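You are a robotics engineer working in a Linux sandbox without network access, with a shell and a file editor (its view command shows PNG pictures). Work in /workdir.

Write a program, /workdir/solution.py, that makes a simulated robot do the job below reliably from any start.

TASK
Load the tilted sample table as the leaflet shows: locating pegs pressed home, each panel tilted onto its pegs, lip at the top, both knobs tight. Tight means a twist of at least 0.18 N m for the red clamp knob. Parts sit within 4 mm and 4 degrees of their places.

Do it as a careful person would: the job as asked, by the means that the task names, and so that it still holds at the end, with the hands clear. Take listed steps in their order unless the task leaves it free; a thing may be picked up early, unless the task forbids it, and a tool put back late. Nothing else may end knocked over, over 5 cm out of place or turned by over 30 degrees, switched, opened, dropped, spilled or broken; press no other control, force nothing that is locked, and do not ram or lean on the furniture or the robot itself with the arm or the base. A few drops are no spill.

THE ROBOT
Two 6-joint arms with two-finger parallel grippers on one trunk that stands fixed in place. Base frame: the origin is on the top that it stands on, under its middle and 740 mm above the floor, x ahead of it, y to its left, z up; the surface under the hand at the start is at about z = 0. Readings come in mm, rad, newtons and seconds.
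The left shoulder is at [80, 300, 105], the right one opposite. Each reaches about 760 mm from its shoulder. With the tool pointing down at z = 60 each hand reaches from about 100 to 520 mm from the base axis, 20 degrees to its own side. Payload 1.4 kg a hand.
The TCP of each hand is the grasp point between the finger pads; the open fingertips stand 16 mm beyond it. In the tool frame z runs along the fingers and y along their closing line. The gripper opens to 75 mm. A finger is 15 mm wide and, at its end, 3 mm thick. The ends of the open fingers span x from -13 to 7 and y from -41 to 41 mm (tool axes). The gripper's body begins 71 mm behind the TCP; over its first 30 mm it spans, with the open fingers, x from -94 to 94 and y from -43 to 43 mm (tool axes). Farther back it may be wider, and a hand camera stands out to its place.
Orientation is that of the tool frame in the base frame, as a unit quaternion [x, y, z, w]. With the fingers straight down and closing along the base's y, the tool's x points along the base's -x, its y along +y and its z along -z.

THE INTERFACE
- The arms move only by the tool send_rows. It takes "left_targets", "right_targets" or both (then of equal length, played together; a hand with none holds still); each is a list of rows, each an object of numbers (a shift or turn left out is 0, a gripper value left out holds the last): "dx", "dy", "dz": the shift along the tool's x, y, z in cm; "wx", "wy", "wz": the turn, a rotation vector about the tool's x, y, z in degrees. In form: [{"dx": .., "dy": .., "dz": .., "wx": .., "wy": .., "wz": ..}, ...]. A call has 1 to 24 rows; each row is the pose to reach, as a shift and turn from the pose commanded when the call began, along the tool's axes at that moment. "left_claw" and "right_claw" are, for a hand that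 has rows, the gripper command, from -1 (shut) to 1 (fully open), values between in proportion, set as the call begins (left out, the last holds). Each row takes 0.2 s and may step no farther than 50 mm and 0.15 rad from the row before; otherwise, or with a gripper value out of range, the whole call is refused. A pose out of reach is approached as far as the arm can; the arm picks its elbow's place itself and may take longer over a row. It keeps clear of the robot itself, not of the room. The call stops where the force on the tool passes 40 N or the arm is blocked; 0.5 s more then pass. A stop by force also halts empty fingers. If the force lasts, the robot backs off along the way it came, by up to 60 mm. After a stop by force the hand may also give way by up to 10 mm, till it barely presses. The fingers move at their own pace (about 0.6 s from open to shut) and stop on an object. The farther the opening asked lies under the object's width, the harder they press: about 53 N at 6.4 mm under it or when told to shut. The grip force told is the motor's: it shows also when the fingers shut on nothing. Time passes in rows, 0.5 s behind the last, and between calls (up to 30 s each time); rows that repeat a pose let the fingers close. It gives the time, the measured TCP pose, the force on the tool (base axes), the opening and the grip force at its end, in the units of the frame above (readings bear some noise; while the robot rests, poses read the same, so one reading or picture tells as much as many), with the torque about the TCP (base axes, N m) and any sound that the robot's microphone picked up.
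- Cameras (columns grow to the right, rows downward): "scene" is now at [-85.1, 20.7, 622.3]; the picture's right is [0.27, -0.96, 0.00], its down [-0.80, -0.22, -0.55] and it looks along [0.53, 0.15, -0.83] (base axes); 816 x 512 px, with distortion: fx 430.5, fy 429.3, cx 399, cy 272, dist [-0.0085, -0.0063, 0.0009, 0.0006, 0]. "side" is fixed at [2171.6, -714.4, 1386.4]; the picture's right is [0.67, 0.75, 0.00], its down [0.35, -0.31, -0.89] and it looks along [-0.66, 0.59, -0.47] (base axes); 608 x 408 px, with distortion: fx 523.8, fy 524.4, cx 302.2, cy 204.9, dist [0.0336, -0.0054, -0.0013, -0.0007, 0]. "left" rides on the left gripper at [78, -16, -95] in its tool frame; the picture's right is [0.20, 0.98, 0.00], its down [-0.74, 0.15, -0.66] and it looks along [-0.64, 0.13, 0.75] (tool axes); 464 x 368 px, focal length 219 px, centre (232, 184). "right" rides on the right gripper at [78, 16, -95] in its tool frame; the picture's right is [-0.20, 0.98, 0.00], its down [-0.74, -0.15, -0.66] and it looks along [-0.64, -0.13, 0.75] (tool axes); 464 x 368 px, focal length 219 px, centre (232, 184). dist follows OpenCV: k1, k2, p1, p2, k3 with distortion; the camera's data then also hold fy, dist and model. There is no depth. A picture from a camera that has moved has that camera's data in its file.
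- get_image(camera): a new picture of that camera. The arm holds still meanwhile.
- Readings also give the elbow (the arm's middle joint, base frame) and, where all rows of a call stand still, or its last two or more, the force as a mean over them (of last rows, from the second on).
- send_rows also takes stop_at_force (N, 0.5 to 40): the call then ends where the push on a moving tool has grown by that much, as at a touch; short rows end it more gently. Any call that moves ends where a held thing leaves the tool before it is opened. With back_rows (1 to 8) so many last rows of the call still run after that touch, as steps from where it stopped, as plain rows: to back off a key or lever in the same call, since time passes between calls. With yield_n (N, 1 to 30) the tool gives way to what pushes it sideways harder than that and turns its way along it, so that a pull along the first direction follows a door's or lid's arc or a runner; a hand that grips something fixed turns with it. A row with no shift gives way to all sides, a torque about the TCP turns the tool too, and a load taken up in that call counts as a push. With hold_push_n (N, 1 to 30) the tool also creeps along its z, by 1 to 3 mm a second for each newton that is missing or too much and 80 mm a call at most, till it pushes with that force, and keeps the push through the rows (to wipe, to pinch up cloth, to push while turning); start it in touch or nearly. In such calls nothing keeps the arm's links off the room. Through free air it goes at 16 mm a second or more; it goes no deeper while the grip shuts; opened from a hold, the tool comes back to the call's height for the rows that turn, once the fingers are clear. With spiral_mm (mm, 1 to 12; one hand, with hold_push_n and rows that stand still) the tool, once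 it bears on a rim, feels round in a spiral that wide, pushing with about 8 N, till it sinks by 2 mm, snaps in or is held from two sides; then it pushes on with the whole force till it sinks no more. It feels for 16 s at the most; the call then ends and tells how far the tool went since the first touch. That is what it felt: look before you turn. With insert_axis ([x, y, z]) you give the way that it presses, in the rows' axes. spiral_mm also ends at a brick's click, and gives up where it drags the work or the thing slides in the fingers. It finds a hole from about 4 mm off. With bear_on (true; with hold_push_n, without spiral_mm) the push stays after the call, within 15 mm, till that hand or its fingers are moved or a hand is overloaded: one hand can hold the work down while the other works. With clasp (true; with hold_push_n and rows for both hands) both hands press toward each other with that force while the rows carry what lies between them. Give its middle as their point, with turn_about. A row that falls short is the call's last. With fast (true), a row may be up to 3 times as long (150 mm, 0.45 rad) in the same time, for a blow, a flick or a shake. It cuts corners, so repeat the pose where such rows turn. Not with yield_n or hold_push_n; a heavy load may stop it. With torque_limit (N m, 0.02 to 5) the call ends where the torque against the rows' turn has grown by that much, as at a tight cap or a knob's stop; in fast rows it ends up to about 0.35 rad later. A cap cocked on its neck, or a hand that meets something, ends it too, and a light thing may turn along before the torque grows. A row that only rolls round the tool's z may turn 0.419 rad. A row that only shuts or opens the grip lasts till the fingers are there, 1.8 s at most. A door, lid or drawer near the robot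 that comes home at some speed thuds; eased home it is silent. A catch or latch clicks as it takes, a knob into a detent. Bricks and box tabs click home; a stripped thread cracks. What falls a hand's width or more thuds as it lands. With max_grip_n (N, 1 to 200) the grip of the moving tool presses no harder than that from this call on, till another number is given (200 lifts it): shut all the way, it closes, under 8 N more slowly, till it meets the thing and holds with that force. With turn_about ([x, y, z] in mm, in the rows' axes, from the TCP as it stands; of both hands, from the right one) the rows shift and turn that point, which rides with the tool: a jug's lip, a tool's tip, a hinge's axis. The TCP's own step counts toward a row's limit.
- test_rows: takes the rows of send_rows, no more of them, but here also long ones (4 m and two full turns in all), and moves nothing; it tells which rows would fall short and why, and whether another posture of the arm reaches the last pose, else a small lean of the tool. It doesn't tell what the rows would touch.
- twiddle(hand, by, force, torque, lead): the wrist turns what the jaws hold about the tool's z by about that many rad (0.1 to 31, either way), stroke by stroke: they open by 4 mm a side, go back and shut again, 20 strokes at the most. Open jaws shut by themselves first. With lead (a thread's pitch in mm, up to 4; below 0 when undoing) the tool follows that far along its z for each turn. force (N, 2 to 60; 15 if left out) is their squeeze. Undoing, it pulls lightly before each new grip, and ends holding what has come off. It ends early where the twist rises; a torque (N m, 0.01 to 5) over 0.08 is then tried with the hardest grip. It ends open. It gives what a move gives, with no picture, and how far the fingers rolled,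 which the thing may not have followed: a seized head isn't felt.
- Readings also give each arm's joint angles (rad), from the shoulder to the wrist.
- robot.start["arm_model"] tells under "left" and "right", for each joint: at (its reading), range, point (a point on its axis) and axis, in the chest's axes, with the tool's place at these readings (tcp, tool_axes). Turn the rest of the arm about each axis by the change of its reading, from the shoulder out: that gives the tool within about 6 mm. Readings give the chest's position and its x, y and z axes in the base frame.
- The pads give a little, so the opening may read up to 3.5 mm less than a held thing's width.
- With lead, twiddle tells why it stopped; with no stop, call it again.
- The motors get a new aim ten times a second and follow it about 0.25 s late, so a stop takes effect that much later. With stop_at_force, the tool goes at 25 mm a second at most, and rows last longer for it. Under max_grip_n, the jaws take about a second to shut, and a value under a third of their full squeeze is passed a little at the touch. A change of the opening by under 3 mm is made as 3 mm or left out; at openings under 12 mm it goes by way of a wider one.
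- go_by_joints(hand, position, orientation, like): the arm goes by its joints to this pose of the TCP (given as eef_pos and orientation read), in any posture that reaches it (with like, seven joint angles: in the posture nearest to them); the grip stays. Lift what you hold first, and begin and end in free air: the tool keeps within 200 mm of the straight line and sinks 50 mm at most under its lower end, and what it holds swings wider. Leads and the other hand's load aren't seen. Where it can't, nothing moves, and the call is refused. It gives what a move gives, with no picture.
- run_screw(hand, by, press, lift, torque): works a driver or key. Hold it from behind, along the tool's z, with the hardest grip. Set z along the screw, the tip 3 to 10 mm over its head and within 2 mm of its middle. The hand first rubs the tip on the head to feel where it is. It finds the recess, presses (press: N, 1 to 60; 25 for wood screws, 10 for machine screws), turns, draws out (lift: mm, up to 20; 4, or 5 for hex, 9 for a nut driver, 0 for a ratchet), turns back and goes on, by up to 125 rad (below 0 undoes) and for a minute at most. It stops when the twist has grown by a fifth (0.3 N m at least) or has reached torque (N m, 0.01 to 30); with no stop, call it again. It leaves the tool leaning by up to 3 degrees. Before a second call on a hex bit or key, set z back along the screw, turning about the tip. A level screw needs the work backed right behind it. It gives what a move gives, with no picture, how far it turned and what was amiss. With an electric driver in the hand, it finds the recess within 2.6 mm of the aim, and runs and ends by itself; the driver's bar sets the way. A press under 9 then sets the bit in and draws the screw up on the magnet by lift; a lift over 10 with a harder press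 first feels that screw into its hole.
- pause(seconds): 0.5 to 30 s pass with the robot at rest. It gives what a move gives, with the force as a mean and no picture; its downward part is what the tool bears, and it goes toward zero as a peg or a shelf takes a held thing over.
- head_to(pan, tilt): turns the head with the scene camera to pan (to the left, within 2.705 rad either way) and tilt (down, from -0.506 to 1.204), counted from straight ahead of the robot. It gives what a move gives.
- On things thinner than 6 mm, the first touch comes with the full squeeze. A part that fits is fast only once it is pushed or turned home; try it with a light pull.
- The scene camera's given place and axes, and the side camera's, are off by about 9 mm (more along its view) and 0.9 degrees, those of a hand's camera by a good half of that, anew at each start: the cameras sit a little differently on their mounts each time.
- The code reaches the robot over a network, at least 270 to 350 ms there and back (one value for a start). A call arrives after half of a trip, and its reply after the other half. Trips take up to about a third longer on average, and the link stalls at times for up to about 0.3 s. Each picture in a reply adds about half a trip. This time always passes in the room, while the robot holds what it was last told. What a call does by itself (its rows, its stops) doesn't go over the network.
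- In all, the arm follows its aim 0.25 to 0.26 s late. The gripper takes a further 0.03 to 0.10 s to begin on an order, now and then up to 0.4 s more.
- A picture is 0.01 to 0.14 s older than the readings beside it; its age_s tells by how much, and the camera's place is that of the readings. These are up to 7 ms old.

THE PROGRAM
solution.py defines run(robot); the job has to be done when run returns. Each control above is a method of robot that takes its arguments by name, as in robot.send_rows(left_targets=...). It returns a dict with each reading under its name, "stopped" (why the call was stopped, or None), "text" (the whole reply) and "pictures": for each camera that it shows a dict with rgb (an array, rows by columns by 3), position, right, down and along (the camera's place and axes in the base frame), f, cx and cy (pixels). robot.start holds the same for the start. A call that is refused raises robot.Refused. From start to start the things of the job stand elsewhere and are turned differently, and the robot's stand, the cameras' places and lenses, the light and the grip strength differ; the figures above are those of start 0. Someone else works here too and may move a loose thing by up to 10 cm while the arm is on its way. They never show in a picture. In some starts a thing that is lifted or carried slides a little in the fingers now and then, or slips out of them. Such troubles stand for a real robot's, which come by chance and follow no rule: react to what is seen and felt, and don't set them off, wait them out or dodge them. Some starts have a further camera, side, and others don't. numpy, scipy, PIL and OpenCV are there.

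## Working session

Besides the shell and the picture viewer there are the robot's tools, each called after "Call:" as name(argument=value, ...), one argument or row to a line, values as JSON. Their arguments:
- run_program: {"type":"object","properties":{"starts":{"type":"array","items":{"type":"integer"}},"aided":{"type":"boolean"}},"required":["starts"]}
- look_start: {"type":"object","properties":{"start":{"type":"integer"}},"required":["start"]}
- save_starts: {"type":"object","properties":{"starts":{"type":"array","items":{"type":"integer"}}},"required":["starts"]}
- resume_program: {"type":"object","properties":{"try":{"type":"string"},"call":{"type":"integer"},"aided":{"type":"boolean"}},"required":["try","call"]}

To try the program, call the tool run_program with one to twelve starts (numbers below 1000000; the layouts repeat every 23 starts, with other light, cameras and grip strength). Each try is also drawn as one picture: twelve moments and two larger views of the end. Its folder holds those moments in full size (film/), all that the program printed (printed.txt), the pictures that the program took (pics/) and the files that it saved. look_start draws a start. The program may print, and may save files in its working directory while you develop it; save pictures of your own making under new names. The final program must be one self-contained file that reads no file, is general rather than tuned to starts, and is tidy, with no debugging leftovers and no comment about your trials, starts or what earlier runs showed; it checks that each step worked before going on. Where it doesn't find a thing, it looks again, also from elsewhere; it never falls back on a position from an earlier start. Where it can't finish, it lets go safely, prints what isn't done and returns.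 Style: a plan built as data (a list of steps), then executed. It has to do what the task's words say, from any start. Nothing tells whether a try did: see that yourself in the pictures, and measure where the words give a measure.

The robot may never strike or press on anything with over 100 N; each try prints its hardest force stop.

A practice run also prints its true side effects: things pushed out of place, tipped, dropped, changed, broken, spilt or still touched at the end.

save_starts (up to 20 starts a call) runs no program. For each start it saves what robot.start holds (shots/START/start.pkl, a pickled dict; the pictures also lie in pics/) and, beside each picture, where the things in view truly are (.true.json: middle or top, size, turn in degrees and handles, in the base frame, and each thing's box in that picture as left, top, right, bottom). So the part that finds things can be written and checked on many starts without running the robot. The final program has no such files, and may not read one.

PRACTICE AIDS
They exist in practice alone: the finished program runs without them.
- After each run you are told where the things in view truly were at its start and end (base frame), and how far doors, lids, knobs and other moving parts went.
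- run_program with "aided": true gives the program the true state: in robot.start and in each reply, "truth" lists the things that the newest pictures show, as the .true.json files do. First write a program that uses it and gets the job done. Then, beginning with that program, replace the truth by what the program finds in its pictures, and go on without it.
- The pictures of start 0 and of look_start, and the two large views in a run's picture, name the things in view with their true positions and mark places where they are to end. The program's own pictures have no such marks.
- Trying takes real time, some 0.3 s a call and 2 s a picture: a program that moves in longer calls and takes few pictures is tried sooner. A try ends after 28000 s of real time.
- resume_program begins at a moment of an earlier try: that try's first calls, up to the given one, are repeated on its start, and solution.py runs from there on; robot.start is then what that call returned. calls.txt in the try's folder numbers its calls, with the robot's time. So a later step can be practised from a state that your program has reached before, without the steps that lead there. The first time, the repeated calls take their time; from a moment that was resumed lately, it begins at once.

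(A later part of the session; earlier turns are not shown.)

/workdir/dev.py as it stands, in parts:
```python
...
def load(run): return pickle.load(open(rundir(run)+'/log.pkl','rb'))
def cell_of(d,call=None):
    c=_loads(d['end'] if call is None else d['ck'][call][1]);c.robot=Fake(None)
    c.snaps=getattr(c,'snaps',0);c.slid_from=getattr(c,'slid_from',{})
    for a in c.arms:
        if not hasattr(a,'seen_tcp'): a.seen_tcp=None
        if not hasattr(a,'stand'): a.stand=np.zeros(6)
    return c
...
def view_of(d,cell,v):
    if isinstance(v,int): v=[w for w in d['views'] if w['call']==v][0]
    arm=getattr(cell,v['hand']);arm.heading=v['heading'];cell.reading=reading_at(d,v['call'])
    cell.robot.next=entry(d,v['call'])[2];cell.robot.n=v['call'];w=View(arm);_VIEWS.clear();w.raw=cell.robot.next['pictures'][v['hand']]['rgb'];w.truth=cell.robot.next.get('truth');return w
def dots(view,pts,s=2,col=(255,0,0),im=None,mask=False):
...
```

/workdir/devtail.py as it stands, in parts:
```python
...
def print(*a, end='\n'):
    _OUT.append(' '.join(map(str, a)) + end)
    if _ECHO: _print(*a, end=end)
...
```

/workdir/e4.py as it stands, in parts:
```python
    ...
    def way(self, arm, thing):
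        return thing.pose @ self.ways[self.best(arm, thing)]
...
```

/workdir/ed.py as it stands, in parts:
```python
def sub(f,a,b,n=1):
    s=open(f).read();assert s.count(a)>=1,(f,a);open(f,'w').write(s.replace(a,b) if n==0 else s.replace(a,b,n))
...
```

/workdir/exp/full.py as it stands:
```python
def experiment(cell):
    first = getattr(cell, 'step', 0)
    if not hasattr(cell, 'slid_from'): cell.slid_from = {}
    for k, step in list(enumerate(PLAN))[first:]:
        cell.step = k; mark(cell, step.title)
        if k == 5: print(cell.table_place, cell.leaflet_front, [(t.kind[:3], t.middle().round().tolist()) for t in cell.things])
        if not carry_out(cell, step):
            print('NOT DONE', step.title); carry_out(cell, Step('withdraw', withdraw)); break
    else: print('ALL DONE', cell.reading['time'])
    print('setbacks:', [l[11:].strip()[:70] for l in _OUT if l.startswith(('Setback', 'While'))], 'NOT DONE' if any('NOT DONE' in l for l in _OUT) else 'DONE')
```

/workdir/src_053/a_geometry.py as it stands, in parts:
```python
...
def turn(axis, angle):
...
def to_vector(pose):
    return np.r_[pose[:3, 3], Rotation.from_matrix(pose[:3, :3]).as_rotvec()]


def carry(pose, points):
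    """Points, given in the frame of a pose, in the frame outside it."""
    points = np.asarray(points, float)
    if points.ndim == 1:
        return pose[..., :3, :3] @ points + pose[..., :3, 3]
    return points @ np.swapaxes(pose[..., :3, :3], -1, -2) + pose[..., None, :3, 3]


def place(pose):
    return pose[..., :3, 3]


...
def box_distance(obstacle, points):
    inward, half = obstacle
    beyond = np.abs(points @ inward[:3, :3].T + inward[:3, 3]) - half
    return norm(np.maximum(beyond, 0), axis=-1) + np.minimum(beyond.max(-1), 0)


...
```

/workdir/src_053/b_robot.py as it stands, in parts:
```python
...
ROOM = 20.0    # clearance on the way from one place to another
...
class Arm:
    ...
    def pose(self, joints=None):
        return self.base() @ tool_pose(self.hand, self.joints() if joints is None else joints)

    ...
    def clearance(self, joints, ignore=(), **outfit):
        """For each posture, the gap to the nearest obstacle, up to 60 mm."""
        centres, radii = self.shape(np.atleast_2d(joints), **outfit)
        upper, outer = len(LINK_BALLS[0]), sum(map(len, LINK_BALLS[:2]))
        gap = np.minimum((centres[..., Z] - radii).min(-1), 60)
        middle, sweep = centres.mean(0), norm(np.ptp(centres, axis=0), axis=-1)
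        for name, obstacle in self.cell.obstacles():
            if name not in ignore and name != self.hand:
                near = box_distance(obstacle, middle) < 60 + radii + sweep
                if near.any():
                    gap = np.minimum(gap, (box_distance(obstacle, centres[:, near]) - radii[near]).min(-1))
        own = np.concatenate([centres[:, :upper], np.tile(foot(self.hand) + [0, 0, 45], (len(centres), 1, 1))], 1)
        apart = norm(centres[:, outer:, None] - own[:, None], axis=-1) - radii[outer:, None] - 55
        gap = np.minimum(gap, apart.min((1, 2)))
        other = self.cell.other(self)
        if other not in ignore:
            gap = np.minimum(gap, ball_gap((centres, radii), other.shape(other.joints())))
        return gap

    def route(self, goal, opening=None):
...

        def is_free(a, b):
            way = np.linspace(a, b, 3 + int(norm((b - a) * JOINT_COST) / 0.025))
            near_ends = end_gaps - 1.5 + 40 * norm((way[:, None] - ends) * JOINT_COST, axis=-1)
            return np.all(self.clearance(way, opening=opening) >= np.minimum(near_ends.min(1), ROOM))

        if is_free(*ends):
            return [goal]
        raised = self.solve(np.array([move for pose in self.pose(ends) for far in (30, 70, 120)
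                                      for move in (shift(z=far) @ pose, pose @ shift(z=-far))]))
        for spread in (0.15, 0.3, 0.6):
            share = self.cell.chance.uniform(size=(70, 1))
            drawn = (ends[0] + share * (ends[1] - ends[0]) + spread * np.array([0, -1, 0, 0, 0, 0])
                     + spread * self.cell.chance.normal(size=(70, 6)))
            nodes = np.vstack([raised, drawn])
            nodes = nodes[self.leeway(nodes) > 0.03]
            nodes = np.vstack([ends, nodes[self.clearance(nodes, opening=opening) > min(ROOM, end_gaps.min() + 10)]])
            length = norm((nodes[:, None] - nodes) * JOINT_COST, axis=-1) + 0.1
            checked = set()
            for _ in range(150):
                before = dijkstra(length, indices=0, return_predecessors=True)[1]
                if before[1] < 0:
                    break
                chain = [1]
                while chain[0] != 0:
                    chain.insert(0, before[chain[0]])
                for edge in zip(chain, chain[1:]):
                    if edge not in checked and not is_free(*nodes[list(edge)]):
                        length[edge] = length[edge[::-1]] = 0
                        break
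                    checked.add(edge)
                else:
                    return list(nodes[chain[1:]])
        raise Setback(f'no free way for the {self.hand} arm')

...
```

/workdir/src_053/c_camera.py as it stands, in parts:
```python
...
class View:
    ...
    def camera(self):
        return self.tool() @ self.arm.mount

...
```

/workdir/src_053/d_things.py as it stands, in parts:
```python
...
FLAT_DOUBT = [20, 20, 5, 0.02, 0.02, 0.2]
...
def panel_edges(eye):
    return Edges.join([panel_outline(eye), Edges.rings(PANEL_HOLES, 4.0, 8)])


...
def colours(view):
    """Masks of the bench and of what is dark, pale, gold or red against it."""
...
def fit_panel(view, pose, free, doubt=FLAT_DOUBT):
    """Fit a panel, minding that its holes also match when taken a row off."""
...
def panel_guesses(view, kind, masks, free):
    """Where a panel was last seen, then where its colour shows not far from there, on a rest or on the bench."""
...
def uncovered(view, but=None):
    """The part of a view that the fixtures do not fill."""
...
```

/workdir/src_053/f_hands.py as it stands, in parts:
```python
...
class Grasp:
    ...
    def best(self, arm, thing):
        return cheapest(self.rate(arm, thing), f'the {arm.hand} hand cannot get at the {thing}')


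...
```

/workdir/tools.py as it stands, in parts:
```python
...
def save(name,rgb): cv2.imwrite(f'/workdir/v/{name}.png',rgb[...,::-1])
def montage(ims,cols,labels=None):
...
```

```bash
cd /workdir && export OMP_NUM_THREADS=1 && ls runs/054_start152; grep -n -i "silver" runs/054_start152/*.txt | grep -v Setback | head; cat src/d_things.py
```

```text
calls.txt
film
film.png
log.pkl
out.txt
pics
printed.txt
solution.py
runs/054_start152/out.txt:35:--- tilt the silver panel onto its pegs call 310 t 622.3 real 876
runs/054_start152/out.txt:58:NOT DONE tilt the silver panel onto its pegs
runs/054_start152/out.txt:83:setbacks: ['"tilt the silver panel onto its pegs": the left hand cannot get at the', '"tilt the silver panel onto its pegs": no free way for the left arm.', '"tilt the silver panel onto its pegs": no free way for the left arm.', 'ng the left hand: out of reach for the left arm.', '"tilt the silver panel onto its pegs": no free way for the left arm.', 'ng the left hand: out of reach for the left arm.', '"tilt the silver panel onto its pegs": no free way for the left arm.', 'ng the left hand: out of reach for the left arm.', '"tilt the silver panel onto its pegs": no free way for the left arm.', 'ng the left hand: out of reach for the left arm.', '"tilt the silver panel onto its pegs": no free way for the left arm.', 'ng the left hand: out of reach for the left arm.', '"tilt the silver panel onto its pegs": no free way for the left arm.', 'ng the left hand: out of reach for the left arm.', '"tilt the silver panel onto its pegs": no free way for the left arm.', 'ng the left hand: out of reach for the left arm.', '"tilt the silver panel onto its pegs": no free way for the left arm.', 'ng the left hand: out of reach for the left arm.', '"tilt the silver panel onto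 its pegs": no free way for the left arm.', 'ng the left hand: out of reach for the left arm.', '"tilt the silver panel onto its pegs": no free way for the left arm.', 'ng the left hand: out of reach for the left arm.', '"withdraw": no free way for the left arm.', 'ng the left hand: out of reach for the left arm.', '"withdraw": no free way for the left arm.', 'ng the left hand: out of reach for the left arm.', '"withdraw": no free way for the left arm.', 'ng the left hand: out of reach for the left arm.', '"withdraw": no free way for the left arm.', 'ng the left hand: out of reach for the left arm.', '"withdraw": no free way for the left arm.', 'ng the left hand: out of reach for the left arm.', '"withdraw": no free way for the left arm.', 'ng the left hand: out of reach for the left arm.', '"withdraw": no free way for the left arm.', 'ng the left hand: out of reach for the left arm.', '"withdraw": no free way for the left arm.', 'ng the left hand: out of reach for the left arm.', '"withdraw": no free way for the left arm.', 'ng the left hand: out of reach for the left arm.', '"withdraw": no free way for the left arm.', 'ng the left hand: out of reach for the left arm.', '"withdraw": no free way for the left arm.', 'ng the left hand: out of reach for the left arm.', '"withdraw": no free way for the left arm.', 'ng the left hand: out of reach for the left arm.'] NOT DONE
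# ---------------------------------------------------------------- the loose things
# A panel's frame lies on the middle of its sheet, with y toward the lip; the block's on the
# middle of its top. A peg's lies under its head and a knob's under its flange, with z up the axis.

PANEL = np.array([55.0, 75.0])
SHEET, LIP, REST_HEIGHT = 2.0, 20.0, 30.0
PANEL_HOLES = np.c_[tuple(grid(np.arange(-2, 3) * 16.0, np.arange(-3, 4) * 16.0, [0.0]))]
PANEL_WEBS = np.c_[tuple(grid(np.arange(-2.5, 3) * 16, np.arange(-3.5, 4) * 16, [0.0]))]
BLOCK, BLOCK_HEIGHT = np.array([78.0, 50.0]), 20.0
BLOCK_HOLES = np.c_[tuple(grid([-52.0, 0, 52], [-27.0, 27], [0.0]))]
HEAD_RADIUS, TOP_RADIUS, HEAD, PIN_RADIUS, PIN = 10.0, 8.0, 24.0, 3.5, 14.0
CAP_RADIUS, CAP_FOOT, KNOB, FLANGE_RADIUS = 15.0, 11.0, 26.0, 20.0
LEAFLET_LEAN = 25 * DEG
PANELS = ('gold', 'black', 'silver')
HEAD_BODY = np.vstack([circle(HEAD_RADIUS), circle(HEAD_RADIUS, HEAD - 6), circle(TOP_RADIUS, HEAD)])
PIN_BODY = np.vstack([circle(PIN_RADIUS, 0, 8), circle(PIN_RADIUS, -PIN, 8)])
CAP_BODY = np.vstack([circle(CAP_RADIUS, CAP_FOOT), circle(CAP_RADIUS, KNOB - 1), circle(CAP_RADIUS - 1, KNOB)])
FLAT_DOUBT = [20, 20, 5, 0.02, 0.02, 0.2]
STANDING_DOUBT = [20, 20, 2, 1e-3, 1e-3, 1e-3]
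HEADSTAND = shift(z=HEAD) @ turn(X, np.pi)
BOXES = {'peg': [([-10, -10, 0], [10, 10, HEAD]), ([-4, -4, -PIN], [4, 4, 0])],
         'knob': [([-14, -14, 0], [14, 14, KNOB]), ([-19, -19, 0], [19, 19, 4])],
         'block': [([*-BLOCK, -BLOCK_HEIGHT], [*BLOCK, 0])],
         **{name: [([*-PANEL, -SHEET], [*PANEL, 0]), ([-PANEL[X], PANEL[Y] - SHEET, 0], [*PANEL, LIP])] for name in PANELS}}
BALLS = {'peg': np.vstack([balls([0, 0, 7], [0, 0, 17], 11, 2), balls([0, 0, -3], [0, 0, -11], 4, 2)]),
         'knob': np.vstack([[0, 0, 16, 16], np.c_[circle(17, 3, 10), np.full(10, 4)]]),
         'panel': np.vstack([balls([-52, y, z], [52, y, z], 3, 9)
                             for y, z in [(y, -1) for y in np.linspace(-72, 72, 11)] + [(74, 17)]])}
REST_BOX = ([-45, -55, -SHEET - REST_HEIGHT], [45, 55, -SHEET])


@dataclass(eq=False)
class Thing:
    kind: str
    pose: np.ndarray
    seen_from: float = np.inf
    misses: int = 0    # the close looks in a row that did not show it

    def __str__(self):
        return f'{self.kind} panel' if self.kind in PANELS else self.kind

    def extent(self):
        return np.vstack([corners(*part) for part in BOXES[self.kind]])

    def body(self):
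        return carry(self.pose, self.extent())

    def balls(self):
        own = BALLS.get(self.kind, BALLS['panel'])
        return np.c_[carry(self.pose, own[:, :3]), own[:, 3]]

    def middle(self):
        return carry(self.pose, [0, 0, {'peg': HEAD / 2, 'knob': KNOB - 8}.get(self.kind, 0)])

    def stance(self):
        """1 for a thing that stands upright, 0 for one on its side, -1 for one on its head."""
        return round(self.pose[Z, Z])


def contour(body, contrast=0, count=48):
    """The edges of a convex body, as a function of the eye's place."""
    def edges(eye):
        back = unit(eye - body.mean(0))
        across = unit(np.cross(back, [0.3, 0.5, 0.8]))
        rays = body - eye
        flat = rays @ np.c_[across, np.cross(back, across)] / -(rays @ back)[:, None]
        ring = cv2.convexHull(flat.astype(np.float32), returnPoints=False).ravel()
        ring = np.r_[ring, ring[0]]
        along = np.r_[0, np.cumsum(norm(np.diff(flat[ring], axis=0), axis=-1))]
        at = (np.arange(count) + 0.5) * along[-1] / count
        points = np.c_[tuple(np.interp(at, along, column) for column in body[ring].T)]
        return Edges(points, unit(np.diff(body[ring], axis=0))[np.searchsorted(along, at) - 1], np.full(count, contrast))
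    return edges


def head_edges(eye):
    """The outline of a peg's head, and the near rim of the end that faces the eye."""
    z, radius = (HEAD, TOP_RADIUS) if eye[Z] > HEAD / 2 else (0, HEAD_RADIUS)
    rim = Edges.rings([[0, 0, z]], radius, 24)
    return Edges.join([contour(HEAD_BODY)(eye), rim.only(rim.points[:, :2] @ unit(eye[:2]) > 2)])


def panel_outline(eye):
    (x, y), inner = PANEL, PANEL[Y] - SHEET
    top, low = (y if eye[Z] > LIP else inner), (0 if eye[Y] > -y else -SHEET)
    parts = [Edges.line([-x, -y, low], [x, -y, low], 20)]
    for side in (-1, 1):
        z = -SHEET if side * eye[X] > x else 0
        parts += [Edges.line([side * x, -y, z], [side * x, inner, z], 24), Edges.line([side * x, y, 0], [side * x, y, LIP], 4)]
    parts.append(Edges.line([x, top, LIP], [-x, top, LIP], 20))
    foot_y, foot_z = (inner, 0) if eye[Y] < y else (y, -SHEET)
    return Edges.join(parts + [Edges.line([x, foot_y, foot_z], [-x, foot_y, foot_z], 14)])


def panel_edges(eye):
    return Edges.join([panel_outline(eye), Edges.rings(PANEL_HOLES, 4.0, 8)])


block_outline = contour(corners(*BOXES['block'][0]), 0, 100)


def block_edges(eye):
    return Edges.join([block_outline(eye), Edges.rings(BLOCK_HOLES, 4.0, 8, 1)])


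def fit_thing(view, kind, pose, doubt):
    """Fit a panel, peg or knob whose pose is nearly known."""
    if kind == 'knob':
        return view.fit(contour(CAP_BODY, -1), pose, doubt, (7, 5, 3, 2, 2), 2 * (view.rgb[..., 0] - view.rgb[..., 1]))
    return view.fit(head_edges if kind == 'peg' else panel_edges, pose, doubt, (7, 5, 3, 2, 2))


def filled(mask):
    """A mask with its small holes closed."""
    _, labels, sizes, _ = cv2.connectedComponentsWithStats((~mask).astype(np.uint8), connectivity=4)
    return mask | (sizes[labels, cv2.CC_STAT_AREA] < 300)


def bench_shade(view):
    sample = view.rgb[is_bench(view.rgb) & (view.free > 0)]
    return np.median(sample, 0) if len(sample) > 500 else np.array([80.0, 125, 95])


def colours(view):
    """Masks of the bench and of what is dark, pale, gold or red against it."""
    bench, shade = is_bench(view.rgb), bench_shade(view)
    red, green, blue = np.moveaxis(view.rgb + 3, -1, 0)
    is_red = (red > 1.6 * green) & (red > 1.35 * blue) & (blue > 0.62 * green) & (red > 0.7 * shade[0])
    gold = (green > 1.45 * blue) & (red > 1.05 * green) & ~is_red
    plain = ~(bench | gold | is_red)
    return {'bench': bench, 'gold': gold, 'knob': is_red,
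            'black': ~bench & (green < 0.75 * shade[1]) & ~is_red, 'silver': filled(plain & (red > 1.35 * shade[0]))}


def spot_slab(view, mask, free, height, half):
    """Level poses at which a rectangle fills the mask, the best first."""
    cell, eye = 3.0, place(view.camera())
    xs, ys = (eye[axis] + np.arange(-420, 420, cell) for axis in (X, Y))
    pixels = view.project(np.dstack([*np.meshgrid(xs, ys), np.full((len(ys), len(xs)), height)]))
    shown = view.shows(pixels, free) & (view.rays(pixels)[..., Z] < 0)
    votes = (2 * view.sample(mask.astype(np.float32), pixels) - 1) * shown
    offsets = np.dstack(np.meshgrid(*[np.arange(-37, 38) * cell] * 2))
    scores, yaws = [], np.arange(0, np.pi, 5 * DEG)
    for yaw in yaws:
        beyond = (np.abs(offsets @ turn(Z, yaw)[:2, :2]) - half).max(-1)
        inside, around = beyond < -1, (beyond > 3) & (beyond < 16)
        scores.append(cv2.filter2D(votes.astype(np.float32), -1, 0.65 * inside / inside.sum() - 0.35 * around / around.sum(),
                                   borderType=cv2.BORDER_CONSTANT))
    best, which = np.max(scores, 0), np.argmax(scores, 0)
    for _ in range(3):
        row, column = np.unravel_index(best.argmax(), best.shape)
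        if best[row, column] < 0.4:
            return
        yield shift(xs[column], ys[row], height) @ turn(Z, yaws[which[row, column]])
        cv2.circle(best, (int(column), int(row)), 25, -1, -1)


def fit_panel(view, pose, free, doubt=FLAT_DOUBT):
    """Fit a panel, minding that its holes also match when taken a row off."""
    best = view.fit(panel_edges, pose, doubt, (7, 5, 3, 2), free=free)
    for _ in range(3):
        steps = circle(16, count=4) if best.share > 0.6 else circle(8, count=6)
        rivals = [view.fit(panel_edges, best.pose @ shift(*step), doubt, (5, 3, 2), free=free) for step in steps]
        rival = max(rivals, key=lambda fit: fit.support)
        if rival.support <= best.support + 2:
            break
        best = rival
    return view.fit(panel_edges, best.pose, doubt, (2, 2), free=free)


def in_plain_view(view, pose):
    """Whether a pose lies on the bench before the robot, neither far from the camera nor seen at a grazing angle."""
    sight = place(pose - view.camera())
    return norm(sight) < 480 and -sight[Z] > 0.35 * norm(sight) and pose[X, 3] > 60


def panel_guesses(view, kind, masks, free):
    """Where a panel was last seen, then where its colour shows not far from there, on a rest or on the bench."""
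    known = [panel.pose for panel in view.arm.cell.loose(kind)]
    yield from known
    for height in (REST_HEIGHT + SHEET, SHEET):
        for pose in spot_slab(view, masks[kind], free, height, PANEL):
            if all(norm(place(pose - old)) < 150 for old in known):
                yield view.fit(panel_outline, pose @ turn(Z, np.pi * (pose[X, Y] < 0)), [20, 20, 1, 0.005, 0.005, 0.1],
                               (8, 5), free=free).pose


def has_colour(view, kind, pose):
    """Whether the sheet between a panel's holes has the colour of its kind where the light glares least."""
    pixels = view.project(carry(pose, PANEL_WEBS))
    if view.shows(pixels).sum() < 6:
        return False
    red, green, blue = view.sample(view.rgb, pixels[None, view.shows(pixels)])[0].T + 3
    if np.percentile(red / blue, 75) > 1.45:
        return kind == 'gold'
    lightness = np.percentile(green, 40) / bench_shade(view)[1]
    return kind == 'black' and lightness < 1.25 or kind == 'silver' and lightness > 1.1


def find_panel(view, kind, masks, free):
    for guess in panel_guesses(view, kind, masks, free):
        fit = fit_panel(view, guess, free)
        turned = view.fit(panel_edges, fit.pose @ turn(Z, np.pi), FLAT_DOUBT, (2, 2), free=free)
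        fit = turned if turned.support > fit.support + 8 else fit
        if (fit.agreeing > 140 and fit.share > 0.65 and abs(fit.pose[Z, 3] - guess[Z, 3]) < 14
                and in_plain_view(view, fit.pose) and has_colour(view, kind, fit.pose)):
            return [Thing(kind, fit.pose)]
    return []


def blotches(view, block, free):
    """The share of a block's top, away from its holes and what may stand in them, that is not of one colour."""
    top = view.silhouette(carry(block, corners([-70, -42, 0], [70, 42, 0]))) & free
    for hole in BLOCK_HOLES:
        top &= 1 - view.silhouette(carry(block, HEAD_BODY + hole), 3)
    if top.sum() < 200:
        return 1.0
    plain = np.median(view.rgb[top > 0], 0)
    return np.mean(norm(view.rgb[top > 0] - plain, axis=-1) > 0.35 * norm(plain))


def find_block(view, masks, free):
    for pose in spot_slab(view, masks['black'], free, BLOCK_HEIGHT, BLOCK):
        rough = view.fit(block_outline, pose, [20, 20, 2, 0.01, 0.01, 0.2], (8, 5, 3), free=free)
        fit = view.fit(block_edges, rough.pose, FLAT_DOUBT, (4, 3, 2, 2), free=free)
        if fit.agreeing > 50 and fit.share > 0.55 and blotches(view, fit.pose, free) < 0.05 and in_plain_view(view, fit.pose):
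            return [Thing('block', fit.pose)]
    return []


def round_blobs(view, mask, free, height, radius):
    """The middles of the patches of a mask that are as thick as a round thing on the bench would be."""
    mask = cv2.morphologyEx(mask.astype(np.uint8), cv2.MORPH_CLOSE, np.ones((3, 3))) & free
    depth = cv2.GaussianBlur(cv2.distanceTransform(mask, cv2.DIST_L2, 5), (0, 0), 1.5)
    rows, columns = np.nonzero((depth > 2.5) & (depth == cv2.dilate(depth, np.ones((7, 7)))))
    found = []
    for pixel in sorted(zip(columns, rows), key=lambda pixel: -depth[pixel[::-1]]):
        point = view.on_level(pixel, height)
        distance = carry(inv(view.camera()), point)[Z]
        size = (depth[pixel[::-1]] + 1) * distance / view.focal / radius
        if distance < 480 and 0.6 < size < 1.6 and all(norm(point - other) > 1.7 * radius for _, other in found):
            found.append((np.array(pixel, float), point))
    return found


def overlap(view, body, mask, free):
    """How well a body's silhouette fits a mask: 1 where it is filled and nothing lies around it."""
    inside, around = view.silhouette(body), view.silhouette(body, 4)
    around = (around - inside) & free
    return (mask[(inside & free) > 0].sum() / max(inside.sum(), 1)
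            - mask[around > 0].sum() / max(around.sum(), 1))


def stands_out(view, body, ground, free):
    """Whether most of what lies around a body is ground."""
    around = (view.silhouette(body, 12) - view.silhouette(body, 4)) & free
    return ground[around > 0].sum() > 0.5 * around.sum()


def find_knobs(view, masks, free):
    redness = view.rgb[..., 0] - view.rgb[..., 1]
    knobs = []
    for _, point in round_blobs(view, masks['knob'], free, KNOB - 8, 0.8 * CAP_RADIUS):
        fit = view.fit(contour(CAP_BODY, -1), shift(*point[:2]), STANDING_DOUBT, image=redness, free=free)
        cap = carry(fit.pose, np.vstack([CAP_BODY, circle(FLANGE_RADIUS)]))
        if (fit.agreeing > 26 and overlap(view, carry(fit.pose, CAP_BODY), masks['knob'], free) > 0.55
                and stands_out(view, cap, masks['bench'] | masks['black'], free)):
            knobs.append(Thing('knob', fit.pose))
    return knobs


def lying(point, heading):
    """A peg on its side, with the middle of its head at a point and the head toward a heading."""
    return shift(*point) @ turn(Z, heading) @ turn(Y, np.pi / 2) @ shift(z=-HEAD / 2)


def fit_lying_peg(view, point, masks, free):
    """Fit a lying peg's head at all headings, then tell by the pin which way round it lies."""
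    def fit_from(pose):
        return view.fit(contour(HEAD_BODY, -1), pose, [2, 20, 20, 0.3, 1e-3, 1e-3], image=view.rgb[..., 0], free=free)

    def best_of(poses):
        return max(map(fit_from, poses), key=lambda fit: fit.support)

    rough = best_of(lying(point, heading) for heading in np.arange(0, np.pi, 20 * DEG)).pose
    fits = [best_of(pose @ shift(z=[0, -5, 5])) for pose in (rough, rough @ HEADSTAND)]
    return max(fits, key=lambda fit: pin_evidence(view, fit.pose, masks) + 0.5 * fit.share)


def find_pegs(view, masks, free, block):
    """The pegs in a view: upright in the block, and on their sides or heads on the bench."""
    def fit_standing(pose):
        return view.fit(contour(HEAD_BODY, -1), pose, STANDING_DOUBT, image=view.rgb[..., 0], free=free)

    pale, pegs = masks['silver'], []
    holes = [] if block is None else carry(block.pose, BLOCK_HOLES)
    for pixel, point in round_blobs(view, pale, free, HEAD_RADIUS, HEAD_RADIUS):
        raised = view.on_level(pixel, BLOCK_HEIGHT + HEAD / 2)
        if any(norm((raised - hole)[:2]) < 16 for hole in holes):
            fit = fit_standing(shift(*raised[:2], BLOCK_HEIGHT))
        else:
            fit = max(fit_lying_peg(view, point, masks, free), fit_standing(shift(*point[:2]) @ HEADSTAND),
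                      key=lambda fit: peg_evidence(view, fit, masks))
        peg = Thing('peg', fit.pose)
        head = carry(fit.pose, HEAD_BODY)
        if (fit.agreeing > 28 and overlap(view, head, pale, free) > 0.45
                and stands_out(view, head, masks['black'] | masks['bench'] if peg.stance() > 0 else masks['bench'], free)
                and all(norm(peg.middle() - other.middle()) > 15 for other in pegs)):
            pegs.append(peg)
    return pegs


def peg_evidence(view, fit, masks):
    return pin_evidence(view, fit.pose, masks) + 2 * fit.share


def pin_evidence(view, pose, masks):
    """The share of the pin's place that differs from the bench, where the head does not hide it."""
    shown = view.silhouette(carry(pose, PIN_BODY)) & (1 - view.silhouette(carry(pose, HEAD_BODY), 1))
    around = view.silhouette(carry(pose, PIN_BODY), 5) & (1 - view.silhouette(carry(pose, HEAD_BODY), 2)) & (1 - shown)
    if not shown.any() or not around.any():
        return 0.3
    difference = norm(view.rgb[shown > 0] - np.median(view.rgb[around > 0], 0), axis=-1)
    return (np.clip(difference / 50, 0, 1).sum() + 0.3 * 6) / (shown.sum() + 6)


def find_leaflet(view, free):
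    """How far ahead the foot of the leaflet's board lies, where the view shows it."""
    xs, ys = np.arange(480, 760, 4.0), np.arange(240, 600, 6.0)
    pixels = view.project(np.dstack([*np.meshgrid(xs, ys), np.zeros((len(ys), len(xs)))]))
    masks, shown = colours(view), view.shows(pixels, free)
    pale, bench = (((view.sample(masks[name].astype(np.float32), pixels) > 0.5) & shown) for name in ('silver', 'bench'))
    edge = pale[:, 3:-1] & pale[:, 4:] & bench[:, :-4]
    feet = xs[2 + edge.argmax(1)[edge.any(1)]]
    if len(feet) >= 8 and norm(place(view.camera())[:2] - [np.median(feet), 420]) < 350:
        return float(np.percentile(feet, 10))


def uncovered(view, but=None):
    """The part of a view that the fixtures do not fill."""
    free = view.free.copy()
    for name, (inward, half) in view.arm.cell.fixtures():
        if name != but:
            free &= 1 - view.silhouette(carry(inv(inward), corners(-half, half)), 3)
    return free


def find_things(view, free):
    """All that lies on the bench in the free part of a view."""
    cell, masks = view.arm.cell, colours(view)
    found = [thing for kind in PANELS if kind not in cell.loaded for thing in find_panel(view, kind, masks, free)]
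    rest = free.copy()
    for thing in found:
        rest &= 1 - view.silhouette(thing.body(), 2)
    found += find_block(view, masks, rest & (1 - cv2.dilate(masks['silver'].astype(np.uint8), np.ones((3, 3)))))
    knobs = find_knobs(view, masks, rest)
    for knob in knobs:
        rest &= 1 - view.silhouette(carry(knob.pose, np.vstack([CAP_BODY, circle(FLANGE_RADIUS, 2)])), 1)
    block = next((thing for thing in found + cell.things if thing.kind == 'block'), None)
    return found + knobs + find_pegs(view, masks, rest, block)
```

```bash
cd /workdir && export OMP_NUM_THREADS=1 && cat src/c_camera.py | sed -n 1,211p && cat > t152b.py <<'EOF'
from dev import *
np.set_printoptions(precision=3,suppress=True,linewidth=160)
d=load('54_152');c=cell_of(d,310);v=view_of(d,c,314)
free=uncovered(v);masks=colours(v)
ims=[]
for g in panel_guesses(v,'silver',masks,free):
    fit=fit_panel(v,g,free)
    t=v.fit(panel_edges,fit.pose@turn(Z,np.pi),FLAT_DOUBT,(2,2),free=free)
    print(to_vector(g),'\n',to_vector(fit.pose),fit.agreeing,fit.share,fit.support,'\n',to_vector(t.pose),t.agreeing,t.share,t.support)
    for p in (g,fit.pose,t.pose):
        eye=carry(inv(p),place(v.camera()))
        ims.append(dots(v,carry(p,panel_edges(eye).points),2,mask=True))
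    break
save('a',montage(ims,2))
EOF
python3 t152b.py
```

```text
# ---------------------------------------------------------------- the hand cameras

MOUNT_DOUBT = np.array([4.5, 4.5, 4.5, 0.007, 0.007, 0.007])


def camera_pose(picture):
    u, _, v = np.linalg.svd(np.c_[picture['right'], picture['down'], picture['along']])
    return frame(u @ v, picture['position'])


def finger_outline(side, opening):
    """Points around one finger, in the tool frame."""
    profile = [(6, 16, 3), (-6, 16, 3), (8, 10, 4), (10, -45, 25), (10, -60, 27), (-55, -35, 20), (-92, -50, 25)]
    return np.array([(x, side * (opening / 2 + out), z) for x, z, thick in profile for out in (0, thick)])


@dataclass
class Edges:
    """Points on the outlines of a thing, each with the way its edge runs.

    Seen from the camera the thing lies to the left of that way. The contrast is
    1 where it is darker than what lies beside it, -1 where brighter, 0 where unknown.
    """
    points: np.ndarray
    runs: np.ndarray
    contrast: np.ndarray

    @staticmethod
    def join(parts):
        return Edges(*(np.concatenate([getattr(part, name) for part in parts])
                       for name in ('points', 'runs', 'contrast')))

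    @staticmethod
    def line(start, end, count, contrast=0):
        start, end = np.asarray(start, float), np.asarray(end, float)
        share = 0.08 + 0.84 * (np.arange(count)[:, None] + 0.5) / count
        return Edges(start + share * (end - start), np.tile(unit(end - start), (count, 1)), np.full(count, contrast))

    @staticmethod
    def rings(centres, radius, count, contrast=0):
        rim = circle(1, count=count)
        points = (np.asarray(centres, float)[:, None] + radius * rim).reshape(-1, 3)
        return Edges(points, np.tile(np.cross([0, 0, 1], rim), (len(centres), 1)), np.full(len(points), contrast))

    def only(self, keep):
        return Edges(self.points[keep], self.runs[keep], self.contrast[keep])


def finger_edges(eye):
    """The outline of the fully open fingers."""
    lines = [([-43, 0, -38], [-10, 0, 10], 14), ([4.4, 0.2, 16], [4.4, 1.2, 16], 2),
             ([7.1, 2, 14], [8.3, 6.3, -15.2], 8), ([8.3, 6.3, -15.2], [9.4, 21.8, -55], 12)]
    return Edges.join([Edges.line(*((np.array([start, end]) + [0, FULL_OPENING / 2, 0]) * [1, side, 1])[::-side], count, 1)
                       for side in (-1, 1) for start, end, count in lines])


@dataclass
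class Fit:
    """A pose found from edges, how well they fix it, and how many of them agree."""
    pose: np.ndarray
    information: np.ndarray
    agreeing: int
    share: float
    support: float = 0.0    # the agreeing edges, counted by their strength


class View:
    """One picture of a hand camera."""

    def __init__(self, arm):
        picture = arm.cell.robot.get_image(camera=arm.hand)['pictures'][arm.hand]
        self.arm, self.heading, self.opening = arm, arm.heading, arm.width()
        self.rgb = cv2.GaussianBlur(np.asarray(picture['rgb'], np.float32), (0, 0), 0.6)
        self.focal, self.centre = picture['f'], np.array([picture['cx'], picture['cy']])
        self.read = solve_joints(arm.hand, camera_pose(picture) @ inv(arm.told_mount))
        self.free = np.ones(self.rgb.shape[:2], np.uint8)
        margin = 3 if arm.seen_tcp is not None else 6 if arm.sightings else 20
        for side in (-1, 1):
            self.cover(carry(self.tool(), finger_outline(side, self.opening)), margin)
        self.cover(carry(self.tool(), corners([-94, -60, -72], [9, 60, -58])), 6)

    def tool(self):
        return self.arm.pose(self.read + self.arm.misreading(self.read, self.heading))

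    def camera(self):
        return self.tool() @ self.arm.mount

    def flatten(self, seen):
        return seen[..., :2] / np.maximum(seen[..., 2:], 1) * self.focal + self.centre

    def project(self, points):
        return self.flatten(carry(inv(self.camera()), points))

    def rays(self, pixels):
        pixels = (np.asarray(pixels, float) - self.centre) / self.focal
        return np.concatenate([pixels, np.ones_like(pixels[..., :1])], -1) @ self.camera()[:3, :3].T

    def on_level(self, pixels, height):
        """Where the rays through pixels meet a level plane."""
        eye, rays = place(self.camera()), self.rays(pixels)
        return eye + rays * (height - eye[Z]) / np.minimum(rays[..., Z:], -1e-3)

    def silhouette(self, points, margin=0):
        """The mask of the convex body around points."""
        seen = carry(inv(self.camera()), points)
        mask = np.zeros(self.free.shape, np.uint8)
        if (seen[:, Z] > 5).sum() > 2:
            hull = cv2.convexHull(np.round(self.flatten(seen[seen[:, Z] > 5])).astype(np.int32))
            cv2.fillConvexPoly(mask, hull, 1)
            if margin:
                cv2.polylines(mask, [hull], True, 1, 2 * margin)
        return mask

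    def cover(self, points, margin=3):
        self.free = self.free & (1 - self.silhouette(points, margin))

    def hide(self, thing, outer):
        """Leave out what a thing fills, whose pose is given in an outer frame."""
        for part in BOXES[thing.kind]:
            self.cover(carry(outer @ thing.pose, corners(*part)), 2)

    def sample(self, image, pixels):
        return cv2.remap(image, pixels[..., 0].astype(np.float32), pixels[..., 1].astype(np.float32),
                         cv2.INTER_LINEAR, borderMode=cv2.BORDER_REPLICATE)

    def shows(self, pixels, free=None):
        free = self.free if free is None else free
        inside = np.all((pixels > 3) & (pixels < np.array(free.shape[::-1]) - 4), -1)
        column, row = np.moveaxis(np.where(inside[..., None], pixels, 0).astype(int), -1, 0)
        return inside & (free[row, column] > 0)

    def seek_edges(self, image, pixels, normals, contrast, reach):
        """Along each normal, the offset of the likeliest edge and its strength."""
        steps = np.arange(-reach - 1.5, reach + 1.6, 0.5)
        profile = np.atleast_3d(self.sample(image, pixels[:, None] + normals[:, None] * steps[:, None]))
        slope = (profile[:, 4:] + profile[:, 3:-1] - profile[:, 1:-3] - profile[:, :-4]) / 3
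        steps, grey = steps[2:-2], slope.mean(-1)
        any_change = np.sqrt((slope ** 2).mean(-1) + 2 * ((slope - grey[..., None]) ** 2).mean(-1))
        strength = np.where(contrast[:, None] == 0, any_change, grey * contrast[:, None])
        peak = (strength[:, 1:-1] >= strength[:, 2:]) & (strength[:, 1:-1] >= strength[:, :-2])
        merit = np.sqrt(np.maximum(strength, 0)) * np.exp(-0.5 * (steps / reach) ** 2)
        best, each = np.argmax(merit[:, 1:-1] * peak, 1) + 1, np.arange(len(pixels))
        before, at, after = (strength[each, best + k] for k in (-1, 0, 1))
        offset = steps[best] + 0.5 * np.clip(0.5 * (before - after) / np.minimum(before - 2 * at + after, -1e-3), -0.5, 0.5)
        return offset, np.where(peak[each, best - 1], at, 0)

    def fit(self, edges_of, pose, doubt, reaches=(6, 4, 3, 2, 2), image=None, free=None):
        """Move a pose, as far as its doubt allows, till the thing's edges lie on those in the picture."""
        image = self.rgb if image is None else image
        camera = self.camera()
        first = seen = inv(camera) @ pose
        prior = np.diag(1 / np.asarray(doubt, float) ** 2)
        for reach in reaches:
            edges = edges_of(place(inv(seen)))
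            points = carry(seen, edges.points)
            edges = edges.only((points[:, Z] > 20) & self.shows(self.flatten(points), free))
            if len(edges.points) < 6:
                return Fit(pose, np.zeros((6, 6)), 0, 0.0)
            pixels = self.flatten(carry(seen, edges.points))
            runs = unit(self.flatten(carry(seen, edges.points + 0.1 * edges.runs)) - pixels)
            normals = np.c_[-runs[:, 1], runs[:, 0]]
            offset, strength = self.seek_edges(image, pixels, normals, edges.contrast, reach)
            found = pixels + normals * offset[:, None]
            for _ in range(4):
                points = carry(seen, edges.points)
                misfit = ((found - self.flatten(points)) * normals).sum(-1)
                slope = np.c_[normals, -(normals * points[:, :2]).sum(-1) / points[:, Z]] * self.focal / points[:, Z:]
                slope = slope @ seen[:3, :3]
                slope = np.c_[slope, np.cross(edges.points, slope)]
                weight = (strength > 3) * np.clip(strength / 15, 0, 1) / (1 + (misfit / (0.25 * reach)) ** 2)
                information = slope.T @ (slope * weight[:, None])
                pull = slope.T @ (weight * misfit) - prior @ to_vector(inv(first) @ seen)
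                seen = seen @ from_vector(np.linalg.solve(information + prior, pull))
        agree = (strength > 3) & (np.abs(misfit) < 1)
        return Fit(camera @ seen, information, int(agree.sum()), float(agree.mean()),
                   float((np.clip(strength / 12, 0, 1) / (1 + (misfit / 0.6) ** 2)).sum()))


def viewpoint(arm, points, distance, toward, roll=None, aside=(0.0, 0.0), gap=30):
    """A free posture from which the camera sees the points, about along a direction."""
    points = np.atleast_2d(points)
    yaw, pitch, rolls, far = grid(np.arange(-180, 180, 15) * DEG, np.arange(0, 75, 7) * DEG,
                                  np.arange(-180, 180, 15) * DEG, distance * np.array([0.85, 1, 1.15]))
    tools = pointing(yaw, pitch, rolls)
    cameras = tools @ arm.mount
    sight = cameras[:, :3, :3] @ unit(np.array([aside[0], aside[1] - 0.45, 1]))
    astray = np.arccos(np.clip(sight @ unit(np.asarray(toward, float)), -1, 1))
    tools[:, :3, 3] = points.mean(0) - sight * far[:, None] - place(cameras)
    joints = arm.solve(tools)
    seen = carry(inv(tools @ arm.mount), points)
    across, down = np.moveaxis(seen[..., :2] / np.maximum(seen[..., 2:], 1), -1, 0)
    shown = (np.abs(across) < 0.97) & (down > -0.78) & (down < np.maximum(-0.15, 0.8 * np.abs(across) - 0.45))
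    cost = (4 * astray + 3 * np.abs(np.log(far / distance)) - 5 * shown.mean(-1) + 0.3 * np.abs(joints[:, 4] - np.pi / 2)
            + 0.15 * norm((joints - arm.joints()) * JOINT_COST, axis=-1) + 0.03 / np.maximum(arm.leeway(joints), 0.05))
    if roll is not None:
        cost += 1.2 * np.abs(joints[:, 5] - roll)
    return first_free(arm, joints, cost, gap)


def first_free(arm, joints, cost, gap, **options):
    """The cheapest of the postures that is within reach and keeps the gap."""
    order = np.flatnonzero(arm.leeway(joints) > 0.05)
    order = order[np.argsort(cost[order])]
    for start in range(0, min(len(order), 1200), 40):
        batch = joints[order[start:start + 40]]
        free = arm.clearance(batch, **options) >= gap
        if free.any():
            return batch[free.argmax()]
    raise Setback(f'no free posture for the {arm.hand} arm')


[211.819 275.868  32.99   -0.008   0.002  -0.983] 
 [215.353 273.421  28.673  -0.026  -0.023  -0.982] 211 0.5877437325905293 163.5865528367073 
 [216.024 276.98   32.491  -0.002   0.01    2.153] 308 0.8651685393258427 266.6044776179411
```

View /workdir/v/a.png

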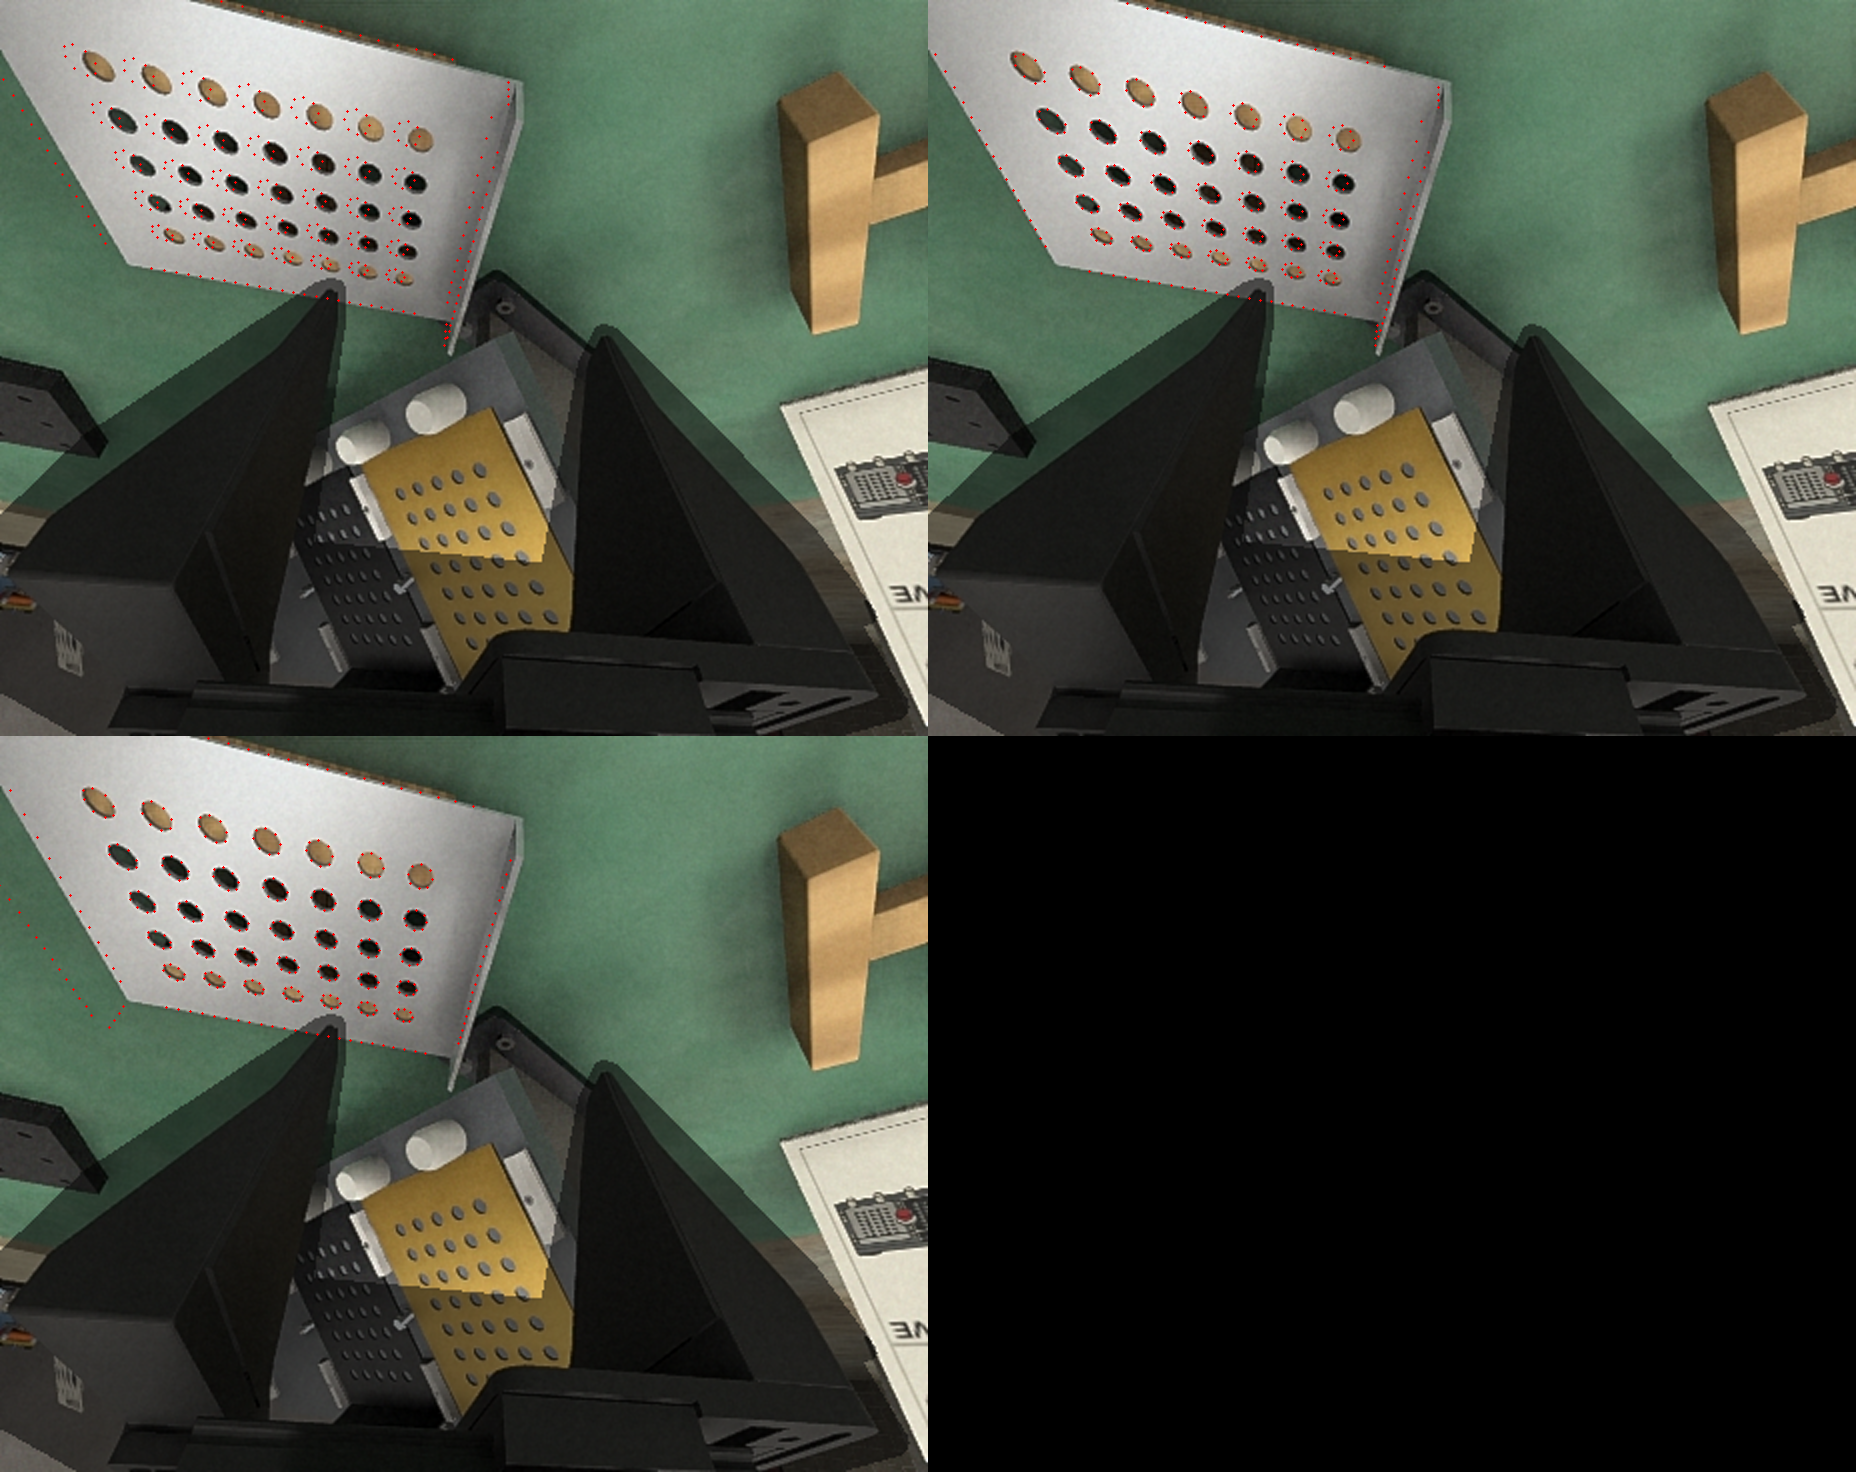

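```bash
cd /workdir && export OMP_NUM_THREADS=1 && cat ed.py && cat > e055.py <<'EOF'
from ed import *
sub(D,'''def find_panel(view, kind, masks, free):
    for guess in panel_guesses(view, kind, masks, free):
        fit = fit_panel(view, guess, free)
        turned = view.fit(panel_edges, fit.pose @ turn(Z, np.pi), FLAT_DOUBT, (2, 2), free=free)
        fit = turned if turned.support > fit.support + 8 else fit
''','''def right_way_round(view, fit, free):
    """Tell at which end a fitted panel has its lip; the holes match either way."""
    def half_turn(fit):
        return view.fit(panel_edges, fit.pose @ turn(Z, np.pi), FLAT_DOUBT, (2, 2), free=free)

    turned = half_turn(fit)
    fit = max(fit, half_turn(turned), key=lambda fit: fit.support)
    return turned if turned.support > fit.support + 8 else fit


def find_panel(view, kind, masks, free):
    for guess in panel_guesses(view, kind, masks, free):
        fit = right_way_round(view, fit_panel(view, guess, free), free)
''')
sub(D,'''    return view.fit(panel_edges, best.pose, doubt, (2, 2), free=free)
''','''    return view.fit(panel_edges, best.pose, doubt, (3, 2, 2, 2), free=free)
''')
sub(B,'''                near = box_distance(obstacle, middle) < 60 + radii + sweep
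''','''                near = box_distance(obstacle, middle) < 60 + radii + sweep
                near[0] = False    # the shoulder stays where it is
''')
sub(B,'''        def is_free(a, b):
''','''        def is_free(a, b, room=ROOM):
''')
sub(B,'''np.minimum(near_ends.min(1), ROOM))''','''np.minimum(near_ends.min(1), room))''')
sub(B,'''        for spread in (0.15, 0.3, 0.6):
''','''        for spread, room in ((0.15, ROOM), (0.3, ROOM), (0.6, ROOM), (0.3, 0.6 * ROOM)):
''')
sub(B,'''> min(ROOM, end_gaps.min() + 10)]])''','''> min(room, end_gaps.min() + 10)]])''')
sub(B,'''not is_free(*nodes[list(edge)]):''','''not is_free(*nodes[list(edge)], room):''')
EOF
python3 e055.py && python3 t152b.py && cat > t152c.py <<'EOF'
from dev import *
d=load('54_152');c=cell_of(d,310);v=view_of(d,c,314)
free=uncovered(v);masks=colours(v)
print([to_vector(t.pose).round(2) for t in find_panel(v,'silver',masks,free)])
EOF
python3 t152c.py
```

```text
def sub(f,a,b,n=1):
    s=open(f).read();assert s.count(a)>=1,(f,a);open(f,'w').write(s.replace(a,b) if n==0 else s.replace(a,b,n))
def cut(f,start,end,new):
    s=open(f).read();i=s.index(start);j=len(s) if end is None else s.index(end,i+1);open(f,'w').write(s[:i]+new+s[j:])
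A,B,C,DT,D,E,F,G,H=['/workdir/src/'+n+'.py' for n in 'a_geometry b_robot c_camera d_table d_things e_cell f_hands g_jobs h_plan'.split()]
[211.819 275.868  32.99   -0.008   0.002  -0.983] 
 [216.045 277.274  32.801  -0.006   0.     -0.988] 345 0.9773371104815864 297.3560478756221 
 [216.035 277.309  32.845   0.001   0.006   2.154] 307 0.8623595505617978 271.36900571771844
[array([216.04, 277.33,  32.86,  -0.01,   0.  ,  -0.99])]
```

```bash
cd /workdir && export OMP_NUM_THREADS=1 && cp -r src src_055 && python3 build.py exp/full.py 054_start152 310 && cat build.py
```

```text
"""build.py final | build.py EXPERIMENT.py [RUN CALL]"""
import sys,glob,pickle
src=''.join(open(f).read() for f in sorted(glob.glob('/workdir/src/*.py')))
if sys.argv[1]=='final':
    src='\n'.join(l for l in src.split('\n') if not l.endswith('# dev'))
    open('/workdir/solution.py','w').write(src.rstrip()+'\n')
else:
    res='None'
    if len(sys.argv)>2:
        d=pickle.load(open((glob.glob(f'/workdir/runs/{sys.argv[2]}/log.pkl') or glob.glob(f'/workdir/runs/{sys.argv[2]}*/log.pkl'))[0],'rb'));n=int(sys.argv[3])
        res=repr((n,d['ck'][n][1] if n in d['ck'] else d['end']))
    open('/workdir/solution.py','w').write(src+open('/workdir/devtail.py').read()+'\n'+open(sys.argv[1]).read()+f'\n_RESUME = {res}\n')
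```

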